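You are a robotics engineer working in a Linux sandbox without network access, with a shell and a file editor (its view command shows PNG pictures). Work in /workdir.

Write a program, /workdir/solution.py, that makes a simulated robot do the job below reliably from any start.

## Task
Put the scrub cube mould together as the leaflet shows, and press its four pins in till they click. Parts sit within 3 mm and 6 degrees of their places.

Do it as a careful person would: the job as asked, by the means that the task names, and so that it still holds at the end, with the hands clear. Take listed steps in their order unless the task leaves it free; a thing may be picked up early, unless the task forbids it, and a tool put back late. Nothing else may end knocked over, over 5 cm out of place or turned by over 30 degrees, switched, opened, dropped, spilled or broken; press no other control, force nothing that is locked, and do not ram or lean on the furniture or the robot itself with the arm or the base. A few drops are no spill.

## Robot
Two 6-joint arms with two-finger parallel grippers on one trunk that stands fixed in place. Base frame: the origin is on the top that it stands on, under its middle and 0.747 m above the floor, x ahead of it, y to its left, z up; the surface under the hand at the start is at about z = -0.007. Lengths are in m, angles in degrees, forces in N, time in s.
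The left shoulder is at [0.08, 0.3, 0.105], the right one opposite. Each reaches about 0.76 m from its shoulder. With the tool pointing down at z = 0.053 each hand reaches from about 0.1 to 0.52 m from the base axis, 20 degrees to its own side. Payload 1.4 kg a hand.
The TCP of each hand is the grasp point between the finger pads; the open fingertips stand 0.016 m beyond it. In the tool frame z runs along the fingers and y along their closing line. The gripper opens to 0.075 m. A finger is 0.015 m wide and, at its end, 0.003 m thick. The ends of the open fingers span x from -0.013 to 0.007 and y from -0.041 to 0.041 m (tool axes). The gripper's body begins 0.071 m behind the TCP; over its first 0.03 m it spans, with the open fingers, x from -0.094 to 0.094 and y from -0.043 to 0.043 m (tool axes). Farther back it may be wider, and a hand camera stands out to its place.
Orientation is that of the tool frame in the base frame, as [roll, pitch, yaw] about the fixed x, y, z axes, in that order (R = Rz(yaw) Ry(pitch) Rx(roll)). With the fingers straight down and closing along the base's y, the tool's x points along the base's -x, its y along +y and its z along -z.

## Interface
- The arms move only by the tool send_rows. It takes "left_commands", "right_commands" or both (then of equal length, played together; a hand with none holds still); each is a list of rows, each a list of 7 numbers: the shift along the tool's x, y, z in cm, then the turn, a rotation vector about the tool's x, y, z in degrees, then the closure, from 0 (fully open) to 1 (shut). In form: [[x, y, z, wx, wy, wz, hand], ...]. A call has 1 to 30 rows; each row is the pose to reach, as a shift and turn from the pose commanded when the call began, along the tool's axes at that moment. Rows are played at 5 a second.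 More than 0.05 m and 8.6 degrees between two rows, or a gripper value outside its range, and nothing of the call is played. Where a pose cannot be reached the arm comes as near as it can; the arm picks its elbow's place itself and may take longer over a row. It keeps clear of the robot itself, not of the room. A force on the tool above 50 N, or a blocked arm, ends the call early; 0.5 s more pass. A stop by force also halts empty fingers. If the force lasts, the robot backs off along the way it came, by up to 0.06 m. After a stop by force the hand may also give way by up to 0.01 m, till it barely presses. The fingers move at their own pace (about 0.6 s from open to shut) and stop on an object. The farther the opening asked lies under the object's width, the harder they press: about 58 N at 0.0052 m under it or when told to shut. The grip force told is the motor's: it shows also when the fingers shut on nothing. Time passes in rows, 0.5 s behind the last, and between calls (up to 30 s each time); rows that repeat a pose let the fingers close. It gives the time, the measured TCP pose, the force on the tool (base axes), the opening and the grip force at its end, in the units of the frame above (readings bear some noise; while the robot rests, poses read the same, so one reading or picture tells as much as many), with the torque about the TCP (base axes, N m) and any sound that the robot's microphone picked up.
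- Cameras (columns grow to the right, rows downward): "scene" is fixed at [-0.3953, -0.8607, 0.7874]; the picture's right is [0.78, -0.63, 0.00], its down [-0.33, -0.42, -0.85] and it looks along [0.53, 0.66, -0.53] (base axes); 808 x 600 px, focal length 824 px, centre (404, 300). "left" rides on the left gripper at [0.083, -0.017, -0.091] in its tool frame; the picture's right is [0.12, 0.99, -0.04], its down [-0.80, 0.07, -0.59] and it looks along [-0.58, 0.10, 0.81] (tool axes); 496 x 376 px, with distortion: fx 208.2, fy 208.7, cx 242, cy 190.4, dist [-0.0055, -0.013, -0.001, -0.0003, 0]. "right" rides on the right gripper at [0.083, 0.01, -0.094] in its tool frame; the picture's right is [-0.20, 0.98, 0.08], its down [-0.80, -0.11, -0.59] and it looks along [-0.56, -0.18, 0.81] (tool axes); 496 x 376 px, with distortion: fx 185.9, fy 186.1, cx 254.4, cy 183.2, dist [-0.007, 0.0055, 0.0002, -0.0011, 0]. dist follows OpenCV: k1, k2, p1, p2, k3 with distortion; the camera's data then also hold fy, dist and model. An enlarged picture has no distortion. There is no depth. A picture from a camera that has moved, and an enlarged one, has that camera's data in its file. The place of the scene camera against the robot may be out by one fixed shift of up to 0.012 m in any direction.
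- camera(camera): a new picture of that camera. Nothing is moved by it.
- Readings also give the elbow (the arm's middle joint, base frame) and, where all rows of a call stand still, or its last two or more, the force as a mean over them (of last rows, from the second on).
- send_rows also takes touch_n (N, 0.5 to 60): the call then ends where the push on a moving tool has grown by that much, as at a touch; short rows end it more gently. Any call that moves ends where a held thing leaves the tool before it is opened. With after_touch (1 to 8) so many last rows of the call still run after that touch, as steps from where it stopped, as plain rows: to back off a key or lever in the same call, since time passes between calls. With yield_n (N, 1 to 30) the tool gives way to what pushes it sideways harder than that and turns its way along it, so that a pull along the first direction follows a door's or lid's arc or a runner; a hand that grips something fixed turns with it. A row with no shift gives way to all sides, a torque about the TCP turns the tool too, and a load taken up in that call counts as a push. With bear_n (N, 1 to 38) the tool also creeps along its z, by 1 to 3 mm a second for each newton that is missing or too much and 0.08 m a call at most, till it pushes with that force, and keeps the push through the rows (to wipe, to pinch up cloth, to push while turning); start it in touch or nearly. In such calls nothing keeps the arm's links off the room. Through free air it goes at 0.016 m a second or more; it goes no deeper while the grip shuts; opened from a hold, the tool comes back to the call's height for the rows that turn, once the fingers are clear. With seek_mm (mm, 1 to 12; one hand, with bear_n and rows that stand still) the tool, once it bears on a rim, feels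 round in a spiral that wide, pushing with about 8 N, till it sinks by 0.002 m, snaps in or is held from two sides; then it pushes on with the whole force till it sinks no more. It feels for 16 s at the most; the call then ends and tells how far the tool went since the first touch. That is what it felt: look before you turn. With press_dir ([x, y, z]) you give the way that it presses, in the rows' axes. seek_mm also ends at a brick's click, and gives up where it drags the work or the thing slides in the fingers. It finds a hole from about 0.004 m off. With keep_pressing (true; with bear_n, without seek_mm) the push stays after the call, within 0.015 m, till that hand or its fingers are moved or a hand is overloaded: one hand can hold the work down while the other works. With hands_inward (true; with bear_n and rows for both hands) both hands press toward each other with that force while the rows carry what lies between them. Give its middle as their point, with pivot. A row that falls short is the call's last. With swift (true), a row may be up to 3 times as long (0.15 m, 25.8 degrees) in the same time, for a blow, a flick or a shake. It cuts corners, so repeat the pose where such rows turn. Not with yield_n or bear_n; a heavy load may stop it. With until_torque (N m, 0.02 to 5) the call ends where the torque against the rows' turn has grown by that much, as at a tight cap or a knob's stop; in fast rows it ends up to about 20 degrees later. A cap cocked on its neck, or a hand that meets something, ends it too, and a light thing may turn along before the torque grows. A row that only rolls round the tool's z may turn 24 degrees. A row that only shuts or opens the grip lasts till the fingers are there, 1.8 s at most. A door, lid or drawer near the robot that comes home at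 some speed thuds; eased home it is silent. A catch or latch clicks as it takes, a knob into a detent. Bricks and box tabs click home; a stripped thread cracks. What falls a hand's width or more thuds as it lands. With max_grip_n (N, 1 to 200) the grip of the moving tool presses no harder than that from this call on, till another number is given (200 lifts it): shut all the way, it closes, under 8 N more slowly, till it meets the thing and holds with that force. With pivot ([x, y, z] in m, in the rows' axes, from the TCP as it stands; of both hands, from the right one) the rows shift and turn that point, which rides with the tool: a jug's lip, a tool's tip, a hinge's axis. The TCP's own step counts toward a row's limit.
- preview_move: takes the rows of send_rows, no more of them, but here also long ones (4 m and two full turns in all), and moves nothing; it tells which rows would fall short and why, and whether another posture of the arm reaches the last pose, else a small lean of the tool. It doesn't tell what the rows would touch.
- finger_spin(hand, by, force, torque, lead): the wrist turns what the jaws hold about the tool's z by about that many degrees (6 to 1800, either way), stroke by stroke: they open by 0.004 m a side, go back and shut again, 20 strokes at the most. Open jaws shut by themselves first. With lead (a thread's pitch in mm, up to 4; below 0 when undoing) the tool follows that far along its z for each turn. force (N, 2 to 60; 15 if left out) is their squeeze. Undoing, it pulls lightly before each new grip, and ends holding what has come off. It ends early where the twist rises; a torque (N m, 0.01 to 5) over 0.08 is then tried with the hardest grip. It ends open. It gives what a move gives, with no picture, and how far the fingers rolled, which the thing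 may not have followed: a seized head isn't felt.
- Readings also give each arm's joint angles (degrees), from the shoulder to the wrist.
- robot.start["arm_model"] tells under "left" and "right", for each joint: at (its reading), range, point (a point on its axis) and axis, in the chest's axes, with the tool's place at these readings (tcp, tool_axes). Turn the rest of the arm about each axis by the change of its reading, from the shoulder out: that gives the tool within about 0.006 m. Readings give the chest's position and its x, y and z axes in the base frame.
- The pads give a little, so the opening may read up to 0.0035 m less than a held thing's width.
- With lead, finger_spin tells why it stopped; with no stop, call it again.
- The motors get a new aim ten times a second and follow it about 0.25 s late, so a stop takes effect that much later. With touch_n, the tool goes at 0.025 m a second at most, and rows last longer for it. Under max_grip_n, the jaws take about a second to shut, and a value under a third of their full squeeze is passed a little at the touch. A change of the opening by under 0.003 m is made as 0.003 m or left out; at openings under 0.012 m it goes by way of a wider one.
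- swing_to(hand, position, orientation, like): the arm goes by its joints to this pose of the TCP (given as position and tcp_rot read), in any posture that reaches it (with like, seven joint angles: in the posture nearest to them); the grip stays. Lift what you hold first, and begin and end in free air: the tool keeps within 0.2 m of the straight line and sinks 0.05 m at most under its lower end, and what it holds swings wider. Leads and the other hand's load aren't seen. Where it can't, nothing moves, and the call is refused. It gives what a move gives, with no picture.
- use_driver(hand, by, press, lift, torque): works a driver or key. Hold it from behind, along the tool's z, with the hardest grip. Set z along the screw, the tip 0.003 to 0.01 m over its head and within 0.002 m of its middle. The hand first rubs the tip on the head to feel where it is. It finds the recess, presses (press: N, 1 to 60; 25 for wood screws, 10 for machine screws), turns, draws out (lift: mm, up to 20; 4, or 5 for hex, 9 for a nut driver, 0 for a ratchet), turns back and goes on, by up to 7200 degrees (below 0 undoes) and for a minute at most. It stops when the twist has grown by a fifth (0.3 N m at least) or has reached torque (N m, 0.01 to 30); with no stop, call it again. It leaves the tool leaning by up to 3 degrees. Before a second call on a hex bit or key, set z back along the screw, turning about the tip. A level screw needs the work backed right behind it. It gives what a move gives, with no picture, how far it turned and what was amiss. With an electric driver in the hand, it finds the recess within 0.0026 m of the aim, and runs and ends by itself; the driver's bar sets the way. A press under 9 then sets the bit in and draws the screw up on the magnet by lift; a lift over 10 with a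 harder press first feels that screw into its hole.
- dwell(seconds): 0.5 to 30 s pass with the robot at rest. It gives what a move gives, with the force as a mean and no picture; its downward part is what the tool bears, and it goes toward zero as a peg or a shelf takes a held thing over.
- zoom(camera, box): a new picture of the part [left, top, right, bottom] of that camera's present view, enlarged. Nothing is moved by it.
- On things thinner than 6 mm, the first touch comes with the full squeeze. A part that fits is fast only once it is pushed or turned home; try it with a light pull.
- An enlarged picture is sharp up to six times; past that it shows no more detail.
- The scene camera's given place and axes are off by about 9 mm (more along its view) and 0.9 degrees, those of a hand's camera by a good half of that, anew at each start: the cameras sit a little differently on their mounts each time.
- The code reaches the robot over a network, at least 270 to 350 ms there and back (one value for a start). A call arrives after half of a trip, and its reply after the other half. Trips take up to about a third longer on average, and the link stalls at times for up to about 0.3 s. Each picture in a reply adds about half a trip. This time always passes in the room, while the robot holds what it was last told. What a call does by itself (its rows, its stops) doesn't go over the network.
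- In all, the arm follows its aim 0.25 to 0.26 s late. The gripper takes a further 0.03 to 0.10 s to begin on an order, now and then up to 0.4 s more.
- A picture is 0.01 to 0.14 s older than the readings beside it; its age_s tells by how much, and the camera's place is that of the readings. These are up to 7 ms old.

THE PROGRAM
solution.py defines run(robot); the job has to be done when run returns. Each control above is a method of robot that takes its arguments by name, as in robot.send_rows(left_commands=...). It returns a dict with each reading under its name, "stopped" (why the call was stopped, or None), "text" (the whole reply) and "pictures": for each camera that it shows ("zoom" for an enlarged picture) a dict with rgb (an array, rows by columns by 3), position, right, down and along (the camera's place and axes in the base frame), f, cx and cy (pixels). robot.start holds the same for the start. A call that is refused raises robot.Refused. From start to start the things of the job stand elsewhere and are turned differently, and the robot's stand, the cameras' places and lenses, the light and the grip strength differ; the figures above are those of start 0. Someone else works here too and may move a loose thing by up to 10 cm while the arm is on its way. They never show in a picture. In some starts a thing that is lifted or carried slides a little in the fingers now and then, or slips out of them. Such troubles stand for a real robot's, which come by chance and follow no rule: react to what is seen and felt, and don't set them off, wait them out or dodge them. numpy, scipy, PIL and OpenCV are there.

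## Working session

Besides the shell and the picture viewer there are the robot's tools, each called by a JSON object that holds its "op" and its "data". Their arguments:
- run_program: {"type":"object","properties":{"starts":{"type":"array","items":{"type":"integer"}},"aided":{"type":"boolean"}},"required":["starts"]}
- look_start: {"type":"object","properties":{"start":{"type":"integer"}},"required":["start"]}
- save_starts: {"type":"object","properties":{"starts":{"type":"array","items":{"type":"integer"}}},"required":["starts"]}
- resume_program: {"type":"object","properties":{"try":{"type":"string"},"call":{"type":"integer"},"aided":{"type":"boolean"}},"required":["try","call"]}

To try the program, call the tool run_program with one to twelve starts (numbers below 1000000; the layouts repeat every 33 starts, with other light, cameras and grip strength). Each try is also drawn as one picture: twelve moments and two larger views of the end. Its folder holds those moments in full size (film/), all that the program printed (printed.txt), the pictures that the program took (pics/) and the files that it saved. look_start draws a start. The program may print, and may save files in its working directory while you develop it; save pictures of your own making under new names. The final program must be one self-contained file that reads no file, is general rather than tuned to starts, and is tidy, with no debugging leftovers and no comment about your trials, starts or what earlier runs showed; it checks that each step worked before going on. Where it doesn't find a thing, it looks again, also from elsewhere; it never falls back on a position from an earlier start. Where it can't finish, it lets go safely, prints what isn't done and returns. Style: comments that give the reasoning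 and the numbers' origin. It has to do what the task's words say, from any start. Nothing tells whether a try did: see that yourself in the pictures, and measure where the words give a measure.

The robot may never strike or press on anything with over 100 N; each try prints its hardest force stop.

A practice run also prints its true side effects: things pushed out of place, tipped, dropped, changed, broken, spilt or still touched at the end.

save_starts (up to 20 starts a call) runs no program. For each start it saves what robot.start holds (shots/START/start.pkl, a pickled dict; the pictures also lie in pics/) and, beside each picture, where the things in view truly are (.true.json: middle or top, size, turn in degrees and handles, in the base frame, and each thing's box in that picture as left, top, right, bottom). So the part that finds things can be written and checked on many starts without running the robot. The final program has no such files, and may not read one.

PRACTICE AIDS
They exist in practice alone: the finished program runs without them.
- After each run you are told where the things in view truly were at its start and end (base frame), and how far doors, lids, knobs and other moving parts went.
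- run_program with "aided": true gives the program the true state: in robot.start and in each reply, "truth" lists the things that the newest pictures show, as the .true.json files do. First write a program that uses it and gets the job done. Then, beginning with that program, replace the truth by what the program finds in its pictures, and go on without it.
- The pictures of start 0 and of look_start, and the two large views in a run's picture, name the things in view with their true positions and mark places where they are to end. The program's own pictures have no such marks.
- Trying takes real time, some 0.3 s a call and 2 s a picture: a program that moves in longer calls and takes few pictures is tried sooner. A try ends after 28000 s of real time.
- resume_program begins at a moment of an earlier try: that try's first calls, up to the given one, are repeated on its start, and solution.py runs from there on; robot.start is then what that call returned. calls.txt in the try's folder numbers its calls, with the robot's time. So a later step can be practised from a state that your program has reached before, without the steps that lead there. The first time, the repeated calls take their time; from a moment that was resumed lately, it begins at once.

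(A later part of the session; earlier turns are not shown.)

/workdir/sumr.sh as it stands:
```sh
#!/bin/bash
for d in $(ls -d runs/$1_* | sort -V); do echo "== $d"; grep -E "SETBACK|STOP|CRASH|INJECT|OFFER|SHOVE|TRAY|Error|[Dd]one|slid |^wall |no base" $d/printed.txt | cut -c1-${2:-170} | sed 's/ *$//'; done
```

```bash
cd /workdir && ./sumr.sh 030 130 | awk '!/no arm can take/ || c++%9==0' | head -50; for s in 24 90 96 50; do grep -hE "MOVE pin|LAY|DELIVER -(inf|[0-9]{2})" runs/030_start$s/printed.txt | sed -E 's/ +/ /g' | cut -c1-140; echo; done
```

```text
== runs/030_start24
[686] SETBACK the pin doesn't go in
[694] slid [ 0.39 -0.05 -1.47  0.03  3.02 -0.12] 0.75
Not done, as the part is handled again and again to no end. Not in place: 1 x pin.
wall 2843 cpu 362 calls 921
== runs/030_start50
[215] STOP stopped in row 7 (left hand): the held thing left the tool; the commanded pose is now the measured one ["left joints al
[215] SETBACK the left arm was stopped: stopped in row 7 (left hand): the held thing left the tool; the commanded pose is now the
[341] slid [ 0.47 -0.2  -4.   -0.02 -1.26 -0.05] 0.97
Done: the mould is together and its four pins are home.
wall 1862 cpu 151 calls 648
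== runs/030_start55
[45] no base
Done: the mould is together and its four pins are home.
wall 1801 cpu 120 calls 645
== runs/030_start70
[162] slid [-0.02 -0.04  0.24  0.09  0.86  0.13] 0.75
Done: the mould is together and its four pins are home.
wall 1684 cpu 131 calls 599
== runs/030_start90
[6] no base
[78] SETBACK the fingers haven't closed on the pin as they should
[553] SETBACK the pin doesn't go in
[678] SHOVE pin left -31.3 [219.28 479.63  14.15] [224.95 419.9   14.15] [-0.  0. -1.]
Not done, as the part is handled again and again to no end. Not in place: 1 x pin.
wall 2822 cpu 406 calls 969
== runs/030_start96
[82] SETBACK the fingers haven't closed on the pin as they should
[125] slid [ 0.82 -0.29 -0.05 -0.11  3.92 -0.45] 0.68
[311] slid [ 5.54  0.27 -3.37 -0.15  0.35 -0.11] 0.57
[473] slid [-1.75 -0.32  1.03 -0.1   0.38 -0.06] 0.79
[606] slid [-1.23 -0.25  3.73  0.02  1.45  0.01] 0.93
Not done, as the part is handled again and again to no end. Not in place: 1 x pin.
wall 2783 cpu 407 calls 904
[74] MOVE pin left -10.8 [175.89 503.47 45.11] lean 50 w 19 [0. 0.] [-436.2 84.98 -9.4 ] [ 0.84 -0.04 -0.55]
[85] LAY [350. 667.76 8.97] [-0.87 0.5 0. ]
[380] MOVE pin left -2.1 [195.78 393.62 48.45] lean 0 w 19 [0. 0.] [-87.42 -92.66 37.31] [ 0.04 0. -1. ]
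[426] MOVE pin left -16.1 [351.62 668.57 7.08] lean 62 w 19 [0. 0.] [ 87.42 -92.66 37.31] [ 0.46 -0. -0.89]
[476] MOVE pin left -5.0 [115.24 486.48 10.25] lean 90 w 19 [0. 0.] [-345.67 69.52 -3.81] [-0. -0. -1.]
[486] DELIVER -inf
[486] LAY [349.24 563.55 14.21] [-0.97 0.26 0. ]
[493] MOVE pin left -5.0 [349.24 563.55 14.21] lean 58 w 19 [0. 0.] [-87.42 92.66 37.31] [ 0.53 -0. -0.85]
[540] MOVE pin left -27.4 [222.92 478.36 15.01] lean 75 w 8 [0. 0.] [-345.27 72.13 -3.64] [-0.27 -0. -0.96]
[550] DELIVER -inf
[550] LAY [349.24 563.55 14.21] [-0.97 0.26 0. ]
[557] MOVE pin left -16.6 [349.24 563.55 14.21] lean 62 w 19 [0. 0.] [ 87.42 -92.66 37.31] [ 0.47 -0. -0.88]
[568] DELIVER -19.6
[694] DELIVER -inf
[694] LAY [262.85 568.01 14.21] [-0.71 0.71 0. ]
[707] MOVE pin left -20.6 [266.24 571.53 13.45] lean 90 w 19 [0. 0.] [-248.27 -8.09 -3.55] [-0.01 -0. -1. ]
[719] DELIVER -inf
[719] LAY [267.83 465.59 14.21] [-0.26 -0.97 0. ]
[726] MOVE pin left -20.0 [267.83 465.59 14.21] lean 90 w 19 [0. 0.] [-248.27 -8.09 -3.55] [ 0. 0. -1.]
[735] DELIVER -inf
[735] LAY [270.54 465.24 14.21] [ 0. -1. 0.]
[742] MOVE pin left -20.0 [270.54 465.24 14.21] lean 90 w 19 [0. 0.] [-248.27 -8.09 -3.55] [-0. 0. -1.]
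[752] DELIVER -inf
[752] LAY [259.8 560.59 14.21] [-1. -0. 0.]
[759] MOVE pin left -20.0 [259.8 560.59 14.21] lean 90 w 19 [0. 0.] [-248.27 -8.09 -3.55] [-0. 0. -1.]
[769] DELIVER -inf
[769] LAY [270.54 465.24 14.21] [ 0. -1. 0.]
[776] MOVE pin left -20.0 [270.54 465.24 14.21] lean 90 w 19 [0. 0.] [-248.27 -8.09 -3.55] [-0. 0. -1.]
[786] DELIVER -inf
[786] LAY [267.77 485.84 14.21] [-0.26 0.97 0. ]
[794] MOVE pin left -20.0 [267.77 485.84 14.21] lean 90 w 19 [0. 0.] [-248.27 -8.09 -3.55] [ 0. 0. -1.]
[805] DELIVER -inf
[805] LAY [279.37 555.41 14.21] [ 0.87 -0.5 0. ]
[813] MOVE pin left -20.0 [279.37 555.41 14.21] lean 90 w 19 [0. 0.] [-248.27 -8.09 -3.55] [ 0. 0. -1.]
[823] DELIVER -inf
[823] LAY [275.78 466.66 14.21] [ 0.5 -0.86 0. ]
[830] MOVE pin left -20.0 [275.78 466.66 14.21] lean 90 w 19 [0. 0.] [-248.27 -8.09 -3.55] [ 0. 0. -1.]
[841] DELIVER -inf
[841] LAY [260.15 563.31 14.21] [-0.97 0.26 0. ]
[849] MOVE pin left -20.0 [260.15 563.31 14.21] lean 90 w 19 [0. 0.] [-248.27 -8.09 -3.55] [ 0. 0. -1.]
[859] DELIVER -inf
[859] LAY [261.19 565.84 14.21] [-0.87 0.5 0. ]
[866] MOVE pin left -20.0 [261.19 565.84 14.21] lean 90 w 19 [0. 0.] [-248.27 -8.09 -3.55] [ 0. 0. -1.]
[876] DELIVER -inf
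[876] LAY [275.78 466.66 14.21] [ 0.5 -0.86 0. ]
[884] MOVE pin left -20.0 [275.78 466.66 14.21] lean 90 w 19 [0. 0.] [-248.27 -8.09 -3.55] [ 0. 0. -1.]
[896] DELIVER -inf
[896] LAY [277.71 553.23 14.21] [ 0.71 -0.71 0. ]
[903] MOVE pin left -20.0 [277.71 553.23 14.21] lean 90 w 19 [0. 0.] [-248.27 -8.09 -3.55] [ 0. 0. -1.]
[912] LAY [278.85 551.19 14.04] [ 0.7 -0.71 -0.01]

[68] MOVE pin left -9.8 [176.94 502.87 45.83] lean 50 w 19 [0. 0.] [-444.98 70.48 -9.39] [ 0.84 0. -0.54]
[397] MOVE pin left -2.0 [197.67 393.46 45.24] lean 0 w 19 [0. 0.] [-87.32 -92.55 37.27] [ 0.02 0. -1. ]
[441] MOVE pin left -5.9 [118.56 504.77 10.8 ] lean 62 w 19 [0. 0.] [ 87.32 -92.55 37.27] [ 0.46 -0. -0.89]
[561] DELIVER -16.1
[612] MOVE pin left -6.9 [126.82 457.29 7.2 ] lean 90 w 19 [0. 0.] [-344.75 68.74 -3.28] [ 0.04 0. -1. ]
[623] DELIVER -inf
[623] LAY [350.89 561.87 14.33] [-0.97 0.26 0. ]
[630] MOVE pin left -5.0 [350.89 561.87 14.33] lean 58 w 19 [0. 0.] [-87.32 92.55 37.27] [ 0.53 -0. -0.85]
[701] MOVE pin left -25.0 [222.08 438.09 16.16] lean 90 w 8 [0. 0.] [-246.54 -8.25 -4.22] [-0.01 -0. -1. ]
[711] DELIVER -inf
[711] LAY [272.23 463.71 14.33] [ 0. -1. 0.]
[718] MOVE pin left -20.0 [272.23 463.71 14.33] lean 90 w 19 [0. 0.] [-246.54 -8.25 -4.22] [ 0. 0. -1.]
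[728] DELIVER -inf
[728] LAY [266.95 483.24 14.33] [-0.5 0.86 0. ]
[736] MOVE pin left -20.0 [266.95 483.24 14.33] lean 90 w 19 [0. 0.] [-246.54 -8.25 -4.22] [ 0. 0. -1.]
[749] DELIVER -inf
[749] LAY [272.23 463.71 14.33] [ 0. -1. 0.]
[757] MOVE pin left -20.0 [272.23 463.71 14.33] lean 90 w 19 [0. 0.] [-246.54 -8.25 -4.22] [ 0. 0. -1.]
[767] DELIVER -inf
[767] LAY [272.23 463.71 14.33] [ 0. -1. 0.]
[774] MOVE pin left -20.0 [272.23 463.71 14.33] lean 90 w 19 [0. 0.] [-246.54 -8.25 -4.22] [ 0. 0. -1.]
[783] DELIVER -inf
[783] LAY [261.91 556.26 14.33] [-0.97 -0.26 0. ]
[790] MOVE pin left -20.0 [261.91 556.26 14.33] lean 90 w 19 [0. 0.] [-246.54 -8.25 -4.22] [ 0. 0. -1.]
[801] DELIVER -inf
[801] LAY [274.93 464.08 14.33] [ 0.26 -0.97 0. ]
[808] MOVE pin left -20.0 [274.93 464.08 14.33] lean 90 w 19 [0. 0.] [-246.54 -8.25 -4.22] [ 0. 0. -1.]
[818] DELIVER -inf
[818] LAY [282.14 556.3 14.33] [ 0.97 -0.26 0. ]
[825] MOVE pin left -20.0 [282.14 556.3 14.33] lean 90 w 19 [0. 0.] [-246.54 -8.25 -4.22] [ 0. 0. -1.]
[836] DELIVER -inf
[836] LAY [266.99 465.11 14.33] [-0.5 -0.87 0. ]
[843] MOVE pin left -20.0 [266.99 465.11 14.33] lean 90 w 19 [0. 0.] [-246.54 -8.25 -4.22] [-0. 0. -1.]
[853] DELIVER -inf
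[853] LAY [262.96 553.73 14.33] [-0.86 -0.5 0. ]
[860] MOVE pin left -20.0 [262.96 553.73 14.33] lean 90 w 19 [0. 0.] [-246.54 -8.25 -4.22] [-0. 0. -1.]
[870] DELIVER -inf
[870] LAY [272.23 463.71 14.33] [ 0. -1. 0.]
[877] MOVE pin left -20.0 [272.23 463.71 14.33] lean 90 w 19 [0. 0.] [-246.54 -8.25 -4.22] [ 0. 0. -1.]
[887] DELIVER -inf
[887] LAY [261.91 556.26 14.33] [-0.97 -0.26 0. ]
[894] MOVE pin left -20.0 [261.91 556.26 14.33] lean 90 w 19 [0. 0.] [-246.54 -8.25 -4.22] [ 0. 0. -1.]
[904] DELIVER -inf
[904] LAY [266.95 483.24 14.33] [-0.5 0.86 0. ]
[911] MOVE pin left -20.0 [266.95 483.24 14.33] lean 90 w 19 [0. 0.] [-246.54 -8.25 -4.22] [ 0. 0. -1.]
[924] DELIVER -inf
[924] LAY [277.46 465.13 14.33] [ 0.5 -0.86 0. ]
[932] MOVE pin left -20.0 [277.46 465.13 14.33] lean 90 w 19 [0. 0.] [-246.54 -8.25 -4.22] [ 0. 0. -1.]
[942] DELIVER -inf
[942] LAY [269.47 484.29 14.33] [-0.26 0.97 0. ]
[950] MOVE pin left -20.0 [269.47 484.29 14.33] lean 90 w 19 [0. 0.] [-246.54 -8.25 -4.22] [ 0. 0. -1.]
[959] LAY [269.54 484.69 15.59] [-0.26 0.97 0. ]

[71] MOVE pin left -10.1 [142.7 546.76 34.46] lean 46 w 18 [0. 0.] [-426.91 80.89 -8.93] [ 0.77 0. -0.64]
[462] MOVE pin left -3.5 [176.16 403.11 33.39] lean 10 w 18 [0. 0.] [-83.02 -88. 35.44] [ 0.2 0. -0.98]
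[514] MOVE pin left -15.6 [197.08 629.79 -2.43] lean 62 w 18 [0. 0.] [-83.02 88. 35.44] [ 0.49 -0. -0.87]
[563] MOVE pin left -5.7 [115.18 534.06 1.54] lean 90 w 18 [0. 0.] [-173.66 4.67 -2.13] [ 0.2 -0. -0.98]
[575] DELIVER -inf
[575] LAY [256.38 405.06 4.35] [ 0.99 -0.17 0. ]
[583] MOVE pin left -5.4 [256.38 405.06 4.35] lean 62 w 18 [0. 0.] [83.02 88. 35.44] [ 0.47 -0. -0.88]
[637] MOVE pin left -21.4 [117.71 489.35 -0.46] lean 90 w 18 [0. 0.] [-265.67 -12.15 -2.47] [ 0.02 -0. -1. ]
[647] DELIVER -inf
[647] LAY [238.4 496.98 4.35] [-0.09 1. 0. ]
[654] MOVE pin left -20.6 [238.4 496.98 4.35] lean 90 w 18 [0. 0.] [-342.63 1.6 -2.27] [-0. -0. -1.]
[664] DELIVER -inf
[664] LAY [242.73 477.72 4.35] [ 0.34 -0.94 0. ]
[672] MOVE pin left -20.6 [242.73 477.72 4.35] lean 90 w 18 [0. 0.] [-340.27 -16.64 -2.38] [ 0. 0. -1.]
[683] DELIVER -inf
[683] LAY [225.65 559.73 4.35] [-0.64 -0.77 0. ]
[690] MOVE pin left -20.6 [225.65 559.73 4.35] lean 90 w 18 [0. 0.] [-340.27 -16.64 -2.38] [ 0. 0. -1.]
[700] DELIVER -inf
[700] LAY [222.11 566.48 4.35] [-1. -0.09 0. ]
[707] MOVE pin left -20.6 [222.11 566.48 4.35] lean 90 w 18 [0. 0.] [-340.27 -16.64 -2.38] [ 0. 0. -1.]
[720] DELIVER -inf
[720] LAY [239.67 561. 4.35] [ 0.77 -0.64 0. ]
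[728] MOVE pin left -20.6 [239.67 561. 4.35] lean 90 w 18 [0. 0.] [-340.27 -16.64 -2.38] [-0. 0. -1.]
[738] DELIVER -inf
[738] LAY [222.99 571.55 4.35] [-0.91 0.42 0. ]
[746] MOVE pin left -20.6 [222.99 571.55 4.35] lean 90 w 18 [0. 0.] [-340.27 -16.64 -2.38] [ 0. 0. -1.]
[756] DELIVER -inf
[756] LAY [241.84 565.68 4.35] [ 0.99 -0.17 0. ]
[764] MOVE pin left -20.6 [241.84 565.68 4.35] lean 90 w 18 [0. 0.] [-342.63 1.6 -2.27] [ 0. -0. -1.]
[775] DELIVER -inf
[775] LAY [241. 496.88 4.35] [0.17 0.99 0. ]
[782] MOVE pin left -20.6 [241. 496.88 4.35] lean 90 w 18 [0. 0.] [-342.63 1.6 -2.27] [-0. -0. -1.]
[792] DELIVER -inf
[792] LAY [238.4 496.98 4.35] [-0.09 1. 0. ]
[799] MOVE pin left -20.6 [238.4 496.98 4.35] lean 90 w 18 [0. 0.] [-342.63 1.6 -2.27] [-0. -0. -1.]
[809] DELIVER -inf
[809] LAY [222.22 569.07 4.35] [-0.99 0.17 0. ]
[816] MOVE pin left -20.6 [222.22 569.07 4.35] lean 90 w 18 [0. 0.] [-340.27 -16.64 -2.38] [-0. 0. -1.]
[827] DELIVER -inf
[827] LAY [240.2 477.15 4.35] [ 0.09 -1. 0. ]
[834] MOVE pin left -20.6 [240.2 477.15 4.35] lean 90 w 18 [0. 0.] [-340.27 -16.64 -2.38] [ 0. 0. -1.]
[844] DELIVER -inf
[844] LAY [240.2 477.15 4.35] [ 0.09 -1. 0. ]
[851] MOVE pin left -20.6 [240.2 477.15 4.35] lean 90 w 18 [0. 0.] [-340.27 -16.64 -2.38] [ 0. 0. -1.]
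[861] DELIVER -inf
[861] LAY [245.03 478.93 4.35] [ 0.58 -0.82 0. ]
[868] MOVE pin left -20.6 [245.03 478.93 4.35] lean 90 w 18 [0. 0.] [-340.27 -16.64 -2.38] [ 0. 0. -1.]
[877] DELIVER -inf
[877] LAY [242.73 477.72 4.35] [ 0.34 -0.94 0. ]
[884] MOVE pin left -20.6 [242.73 477.72 4.35] lean 90 w 18 [0. 0.] [-340.27 -16.64 -2.38] [ 0. 0. -1.]
[894] DELIVER -inf
[894] LAY [224.38 573.75 4.35] [-0.77 0.64 0. ]

[75] MOVE pin left -15.7 [197.2 385.92 44.14] lean 54 w 19 [0. 0.] [-447.96 71.59 -9.44] [-0.82 -0.07 -0.57]
[86] LAY [372.48 484.48 7.14] [-0.86 0.5 0. ]
[94] MOVE pin left -12.7 [194.97 270.35 39.44] lean 50 w 19 [0. 0.] [-450.16 28. -9.44] [ 0.76 0. -0.64]
[105] LAY [328.89 486.81 7.14] [-0.7 0.71 0. ]
[430] MOVE pin left -1.2 [217.59 213.16 46.52] lean 20 w 19 [0. 0.] [87.8 93.06 37.48] [-0.36 0.01 -0.93]
[482] MOVE pin left -8.0 [327.32 489.97 5.49] lean 62 w 19 [0. 0.] [ 87.8 -93.06 37.48] [ 0.46 -0. -0.89]
[532] MOVE pin left -6.4 [371.35 488.48 5.23] lean 54 w 19 [0. 0.] [-87.8 93.06 37.48] [ 0.57 -0. -0.82]
[580] MOVE pin left -7.5 [322.88 445.58 5.23] lean 90 w 19 [0. 0.] [-348.29 72.5 0.26] [ 0. 0. -1.]
[592] DELIVER -inf
[592] LAY [373.82 384.55 12.4 ] [-0.7 0.71 0. ]
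[599] MOVE pin left -5.8 [373.82 384.55 12.4 ] lean 58 w 19 [0. 0.] [-87.8 -93.06 37.48] [ 0.53 -0. -0.85]
```

```bash
cd /workdir && wc -l src/*.py && cat src/a_kin.py src/b_shapes.py
```

```text
    92 src/a_kin.py
   183 src/b_shapes.py
   224 src/c_vision.py
   262 src/d_arm.py
   131 src/e_room.py
   255 src/f_find.py
   291 src/g_bench.py
   117 src/h_plan.py
   330 src/i_hands.py
   355 src/j_job.py
    47 src/z_log.py
  2287 total
"""Put the scrub cube mould together and press its four pins home.

The fits are closer than the arms' readings are true, so the hand cameras do the measuring. Edge models of the
parts are fitted to the pictures: first the base's, from several sides, which tells how each arm errs; then each
part's before it is gripped; then the held part's and the mould's in one picture, to steer the one into the other.
Lengths are in m and angles in radians unless MM or DEG stands beside them. Poses are 4 x 4 matrices.
"""
import contextlib
import copy
import itertools
import math
from typing import NamedTuple

import cv2
import numpy as np
from numpy.linalg import inv
from scipy.optimize import least_squares
from scipy.spatial.transform import Rotation

MM, DEG = 0.001, math.pi / 180
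X, Y, Z = 0, 1, 2


class Setback(Exception):
    """A step has not worked; it may on another attempt."""


# ---------------------------------------------------------------- poses

def norm(v):
    return np.sqrt(np.einsum("...i,...i", v, v))


def unit(v):
    return np.asarray(v, float) / np.expand_dims(norm(v) + 1e-12, -1)


def frame(axes=np.eye(3), origin=(0, 0, 0)):
    pose = np.zeros(np.broadcast_shapes(np.shape(axes)[:-2], np.shape(origin)[:-1]) + (4, 4))
    pose[..., :3, :3], pose[..., :3, 3], pose[..., 3, 3] = axes, origin, 1
    return pose


def shift(x=0.0, y=0.0, z=0.0):
    return frame(origin=np.stack(np.broadcast_arrays(x, y, z), -1))


def turn(axis, angle):
    pose = frame(origin=np.zeros(np.shape(angle) + (3,)))
    i, j = (axis + 1) % 3, (axis + 2) % 3
    pose[..., i, i] = pose[..., j, j] = np.cos(angle)
    pose[..., j, i], pose[..., i, j] = np.sin(angle), -np.sin(angle)
    return pose


def motion(x):
    """The pose given by a shift and a rotation vector; twist is the reverse."""
    return frame(cv2.Rodrigues(np.array(x[3:6], float))[0], x[:3])


def twist(pose):
    return np.concatenate([pose[..., :3, 3], Rotation.from_matrix(pose[..., :3, :3]).as_rotvec()], -1)


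def nudged(pose, x):
    """The pose shifted along the room's axes and turned about them, round its own origin; gap is the reverse."""
    return frame(motion(x)[:3, :3] @ pose[:3, :3], pose[:3, 3] + x[:3])


def gap(pose, goal):
    return twist(frame(goal[:3, :3] @ pose[:3, :3].T, goal[:3, 3] - pose[:3, 3]))


def straight(pose, goal, length, angle):
    """Poses on the straight way to the goal, no farther apart than this."""
    way = gap(pose, goal)
    count = math.ceil(max(norm(way[:3]) / length, norm(way[3:]) / angle) + 1e-6)
    return np.array([nudged(pose, way * k / count) for k in range(1, count + 1)])


def apply(pose, points):
    moved = np.asarray(points, float) @ np.swapaxes(pose[..., :3, :3], -1, -2)
    return moved + (pose[:3, 3] if pose.ndim == 2 else pose[..., None, :3, 3])


def grid(*values):
    """Every combination of the values, one array for each argument."""
    return np.array(list(itertools.product(*values)), float).T


def yaw_of(pose):
    return math.atan2(pose[Y, X], pose[X, X])


# ---------------------------------------------------------------- the kit

# Sizes in mm of a kit of scale 1, measured on enlarged pictures; a kit's own scale is found at run time.
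# Base: origin in the middle of its top, x along the grooves. Plate: origin in the middle of its foot, x along it.
BASE_HALF = (108.4, 105.4)
BASE_HEIGHT = 18.0
GROOVE_DEPTH = 10.0
CHAMFER = 1.1
GROOVES = [(-63.3, 10.7), (-20.1, 4.7), (20.1, 4.7), (63.3, 10.7)]  # middle, width
GROOVE_HALF_LENGTH = 99.0
HOLE = (83.4, 88.4)
HOLE_RADIUS = 4.4
NOTCH_DEPTH = 18.3
LEAD_IN = (1.6, 4.0)
UP_NOTCHES = [(-83.4, 11.4), (-40.2, 5.4), (0.0, 5.4), (40.2, 5.4), (83.4, 11.4)]
DOWN_NOTCHES = [(-63.3, 11.2), (-20.1, 5.2), (20.1, 5.2), (63.3, 11.2)]
EAR = (101.4, 10.0, 10.0)  # outer end, half width, height
# Pin: origin in the middle of its head, z toward the head's top. Profiles are given as (radius, z).
HEAD_RADIUS, HEAD_HALF, SHAFT_RADIUS, PIN_TIP = 9.03, 15.6, 4.0, -35.6
PIN_HEAD = [(7.7, -HEAD_HALF), (HEAD_RADIUS, -13.8), (HEAD_RADIUS, 12.4), (7.1, HEAD_HALF)]
PIN_SHAFT = [(2.5, PIN_TIP), (SHAFT_RADIUS, -32.6), (SHAFT_RADIUS, -HEAD_HALF)]
PIN_PROUD = 10.0  # how far above its place a pin rests before it is pressed
TRAY = (116.5, 118.5, 5.0, 10.0)  # half length, half width, heights of the floor and the rim
LEFT, RIGHT = 1, -1  # the long plates and the pins come on the left tray, the cross parts on the right one
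TRAY_SLOTS = {LEFT: (-40.0, 3.0, 46.0, 89.0), RIGHT: (-90.0, -47.0, -4.0, 40.0, 88.5)}
RACK = (-88.0, 96.0, 11.0, 29.0)  # middle, half length, half width, top
# In the leaflet's order: colour, half length, thickness, height, whether the notches open upward, whether it has ears.
PLATES = {"side wall": ("purple", 98.4, 10.0, 46.2, True, False), "long divider": ("green", 98.4, 4.0, 46.2, True, False),
          "end wall": ("blue", 75.3, 10.0, 36.2, False, True), "cross divider": ("yellow", 75.3, 4.0, 36.2, False, False)}


class Shape:
    """Points along a part's edges, each with the two faces that meet there; boxes that fill it; hulls that hold it."""

    def __init__(self, name, colour, scale):
        self.name, self.colour, self.unit = name, colour, scale * MM
        self.rows, self.boxes, self.hulls = [], [], []

    def edge(self, a, b, n1, n2, convex=True, spacing=2.5):
        a, b, n1, n2 = (np.array(v, float) for v in (a, b, n1, n2))
        n1, n2, along = unit(n1), unit(n2), unit(b - a)
        sign = -1.0 if convex else 1.0
        into1, into2 = sign * unit(n2 - n1 * (n1 @ n2)), sign * unit(n1 - n2 * (n1 @ n2))
        count = max(1, round(norm(b - a) / spacing))
        for k in range(count):
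            self.rows.append([(a + (b - a) * (k + 0.5) / count) * self.unit, along, n1, n2, into1, into2])

    def prism(self, outline, half):
        """A plate with this anticlockwise x-z outline, from y = -half to half."""
        outline = np.array(outline, float)
        steps = np.roll(outline, -1, 0) - outline
        normals = [(dz, 0, -dx) for dx, dz in steps]
        for i, (x, z) in enumerate(outline):
            x2, z2 = outline[i] + steps[i]
            for side in (-1, 1):
                self.edge((x, side * half, z), (x2, side * half, z2), normals[i], (0, side, 0))
            convex = steps[i - 1][0] * steps[i][1] > steps[i - 1][1] * steps[i][0]
            self.edge((x, 0.7 - half, z), (x, half - 0.7, z), normals[i - 1], normals[i], convex, 1.0)

    def mouth(self, corners, top, spacing=2.5):
        """A chamfered opening in a top face; corners run anticlockwise round its bore."""
        for a, b in zip(corners, np.roll(corners, -1, 0)):
            inward = unit([a[1] - b[1], b[0] - a[0], 0])
            slope = inward + (0, 0, 1)
            self.edge((*a, top - CHAMFER), (*b, top - CHAMFER), slope, inward, True, spacing)
            self.edge((*a, top) - CHAMFER * inward, (*b, top) - CHAMFER * inward, (0, 0, 1), slope, True, spacing)

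    def hole(self, x, y, top):
        turn = np.linspace(0, 2 * np.pi, 20, endpoint=False)
        self.mouth(np.c_[x + HOLE_RADIUS * np.cos(turn), y + HOLE_RADIUS * np.sin(turn)], top)

    def finish(self):
        self.points, self.along, self.n1, self.n2, self.into1, self.into2 = np.reshape(self.rows, (-1, 6, 3)).swapaxes(0, 1)
        self.boxes, self.hulls = (np.reshape(boxes, (-1, 2, 3)) * self.unit for boxes in (self.boxes, self.hulls))
        return self


def base_shape(scale):
    shape = Shape("base", "white", scale)
    a, b = BASE_HALF
    for side in (-1, 1):
        shape.edge((-a, side * b, 0), (a, side * b, 0), (0, 0, 1), (0, side, 0))
        shape.edge((side * a, -b, 0), (side * a, b, 0), (0, 0, 1), (side, 0, 0))
        for other in (-1, 1):
            shape.hole(side * HOLE[0], other * HOLE[1], 0)
    for y, width in GROOVES:
        shape.mouth(np.array([(-1, -1), (1, -1), (1, 1), (-1, 1)]) * (GROOVE_HALF_LENGTH, width / 2) + (0, y), 0, 3.5)
    shape.boxes.append([(-a, -b, -BASE_HEIGHT), (a, b, -CHAMFER)])
    shape.hulls.append([(-a, -b, -BASE_HEIGHT), (a, b, 0)])
    return shape.finish()


def plate_shape(name, scale):
    colour, half_length, thickness, height, notches_up, ears = PLATES[name]
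    shape = Shape(name, colour, scale)
    half = thickness / 2
    outline, left = [(-half_length, 0)], -half_length
    boxes = [(-half_length, half_length, NOTCH_DEPTH, height)]
    for x, width in UP_NOTCHES if notches_up else DOWN_NOTCHES:
        a, b = x - width / 2, x + width / 2
        outline += [(a - LEAD_IN[0], 0), (a, LEAD_IN[1]), (a, NOTCH_DEPTH), (b, NOTCH_DEPTH), (b, LEAD_IN[1]), (b + LEAD_IN[0], 0)]
        boxes += [(left, a, LEAD_IN[1], NOTCH_DEPTH + 1), (left + LEAD_IN[0], a - LEAD_IN[0], 0, NOTCH_DEPTH)]
        left = b
    boxes += [(left, half_length, LEAD_IN[1], NOTCH_DEPTH + 1), (left + LEAD_IN[0], half_length, 0, NOTCH_DEPTH)]
    outline += [(half_length, 0), (half_length, height), (-half_length, height)]
    if notches_up:
        outline = [(x, height - z) for x, z in outline[::-1]]
        boxes = [(a, b, height - top, height - foot) for a, b, foot, top in boxes]
    shape.prism(outline, half)
    shape.boxes = [[(a, -half, foot), (b, half, top)] for a, b, foot, top in boxes]
    shape.hulls.append([(-half_length, -half, 0), (half_length, half, height)])
    if ears:
        for a, b in ((-EAR[0], -half_length), (half_length, EAR[0])):
            shape.prism([(a, 0), (b, 0), (b, EAR[2]), (a, EAR[2])], EAR[1])
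            shape.hole(math.copysign(HOLE[1], a), 0, EAR[2])
            shape.boxes.append([(a, -EAR[1], 0), (b, EAR[1], EAR[2] - CHAMFER)])
            shape.hulls.append([(a, -EAR[1], 0), (b, EAR[1], EAR[2])])
    shape.half_length, shape.thickness, shape.height = np.array([half_length, thickness, height]) * shape.unit
    return shape.finish()


def pin_shape(scale):
    shape = Shape("pin", "red", scale)
    for profile in (PIN_HEAD, PIN_SHAFT):
        rim = [(r, 0, z) for r, z in profile]
        normals = [(0, 0, -1), *[(dz, 0, -dr) for dr, dz in np.diff(profile, axis=0)], (0, 0, 1)]
        for angle in np.arange(0, 360, 10) * DEG:
            here, following = (apply(turn(Z, angle + step * DEG), rim) for step in (0, 10))
            before, after = (apply(turn(Z, angle + step * DEG), normals) for step in (-5, 5))
            for i in range(len(rim) - (profile is PIN_SHAFT)):
                shape.edge(here[i], following[i], after[i], after[i + 1], spacing=0.7)
            for i in range(1, len(rim)):
                shape.edge(here[i - 1], here[i], before[i], after[i], spacing=0.7)
    shape.boxes += [[(-x, -y, -14), (x, y, 12.4)] for x, y in ((6.2, 6.2), (8, 3.5), (3.5, 8))]
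    shape.hulls += [[(-r, -r, foot), (r, r, HEAD_HALF)] for r, foot in ((8.5, -HEAD_HALF), (SHAFT_RADIUS, PIN_TIP))]
    shape.thickness = 2 * HEAD_RADIUS * shape.unit
    return shape.finish()


def tray_shape(scale, side):
    """A tray with its rim, the plates' holders and, on the left, the pins' rack; x runs along the plates."""
    shape = Shape("tray", "grey", scale)
    a, b, floor, rim = TRAY
    for sign, (z, up) in itertools.product((-1, 1), ((0, -1), (rim, 1))):
        shape.edge((10 - a, sign * b, z), (a - 10, sign * b, z), (0, 0, up), (0, sign, 0))
        shape.edge((sign * a, 10 - b, z), (sign * a, b - 10, z), (0, 0, up), (sign, 0, 0))
    if side == LEFT:
        shape.boxes.append([(-RACK[1], RACK[0] - RACK[2], 0), (RACK[1], RACK[0] + RACK[2], RACK[3])])
    shape.hulls = [*shape.boxes, [(-a, -b, 0), (a, b, floor)], [(-a, -b, 0), (a, 4 - b, rim)], [(-a, b - 4, 0), (a, b, rim)],
                   [(-a, -b, 0), (4 - a, b, rim)], [(a - 4, -b, 0), (a, b, rim)]]
    shape.hulls += [[(x - 7, y - 8, 0), (x + 7, y + 8, 18)] for x in (-42, 42) for y in TRAY_SLOTS[side]]
    return shape.finish()


def fingertips_shape(width):
    """The ends of the two fingers as their own camera sees them, in the tool's frame."""
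    shape = Shape("fingertips", "black", 1.0)
    for side in (-1, 1):
        y = side * width / 2 / MM
        shape.edge((7, y + side * 3.2, 14.5), (7, y + side * 6.8, -6), (1, 0, 0), (0, side, 0.15), spacing=1.5)
        shape.edge((7, y + side, 16), (7, y + side * 2, 16), (1, 0, 0), (0, 0, 1), spacing=0.2)
        shape.edge((5, y, 15.5), (-3, y, 15.5), (0, -side, 0), (0, 0, 1), spacing=1.0)
        shape.edge((-6.3, y, 13), (-21.7, y, -6), (0, -side, 0), (-1, 0, 1), spacing=1.7)
    return shape.finish()


def hand_shape():
    """Boxes round a hand and its wrist, in the tool's frame, with 10 mm to spare for the arms' disagreement."""
    shape = Shape("hand", None, 1.0)
    shape.boxes = shape.hulls = [[(-35, -40, -12), (17, 40, 26)], [(-65, -48, -35), (17, 48, -12)],
                                 [(-102, -60, -130), (21, 60, -35)], [(-10, -55, -300), (116, 55, -60)]]
    return shape.finish()


class Part(NamedTuple):
    shape: Shape
    pose: np.ndarray


def hulls_of(parts):
    return [(part.pose, low, high) for part in parts for low, high in part.shape.hulls]
```

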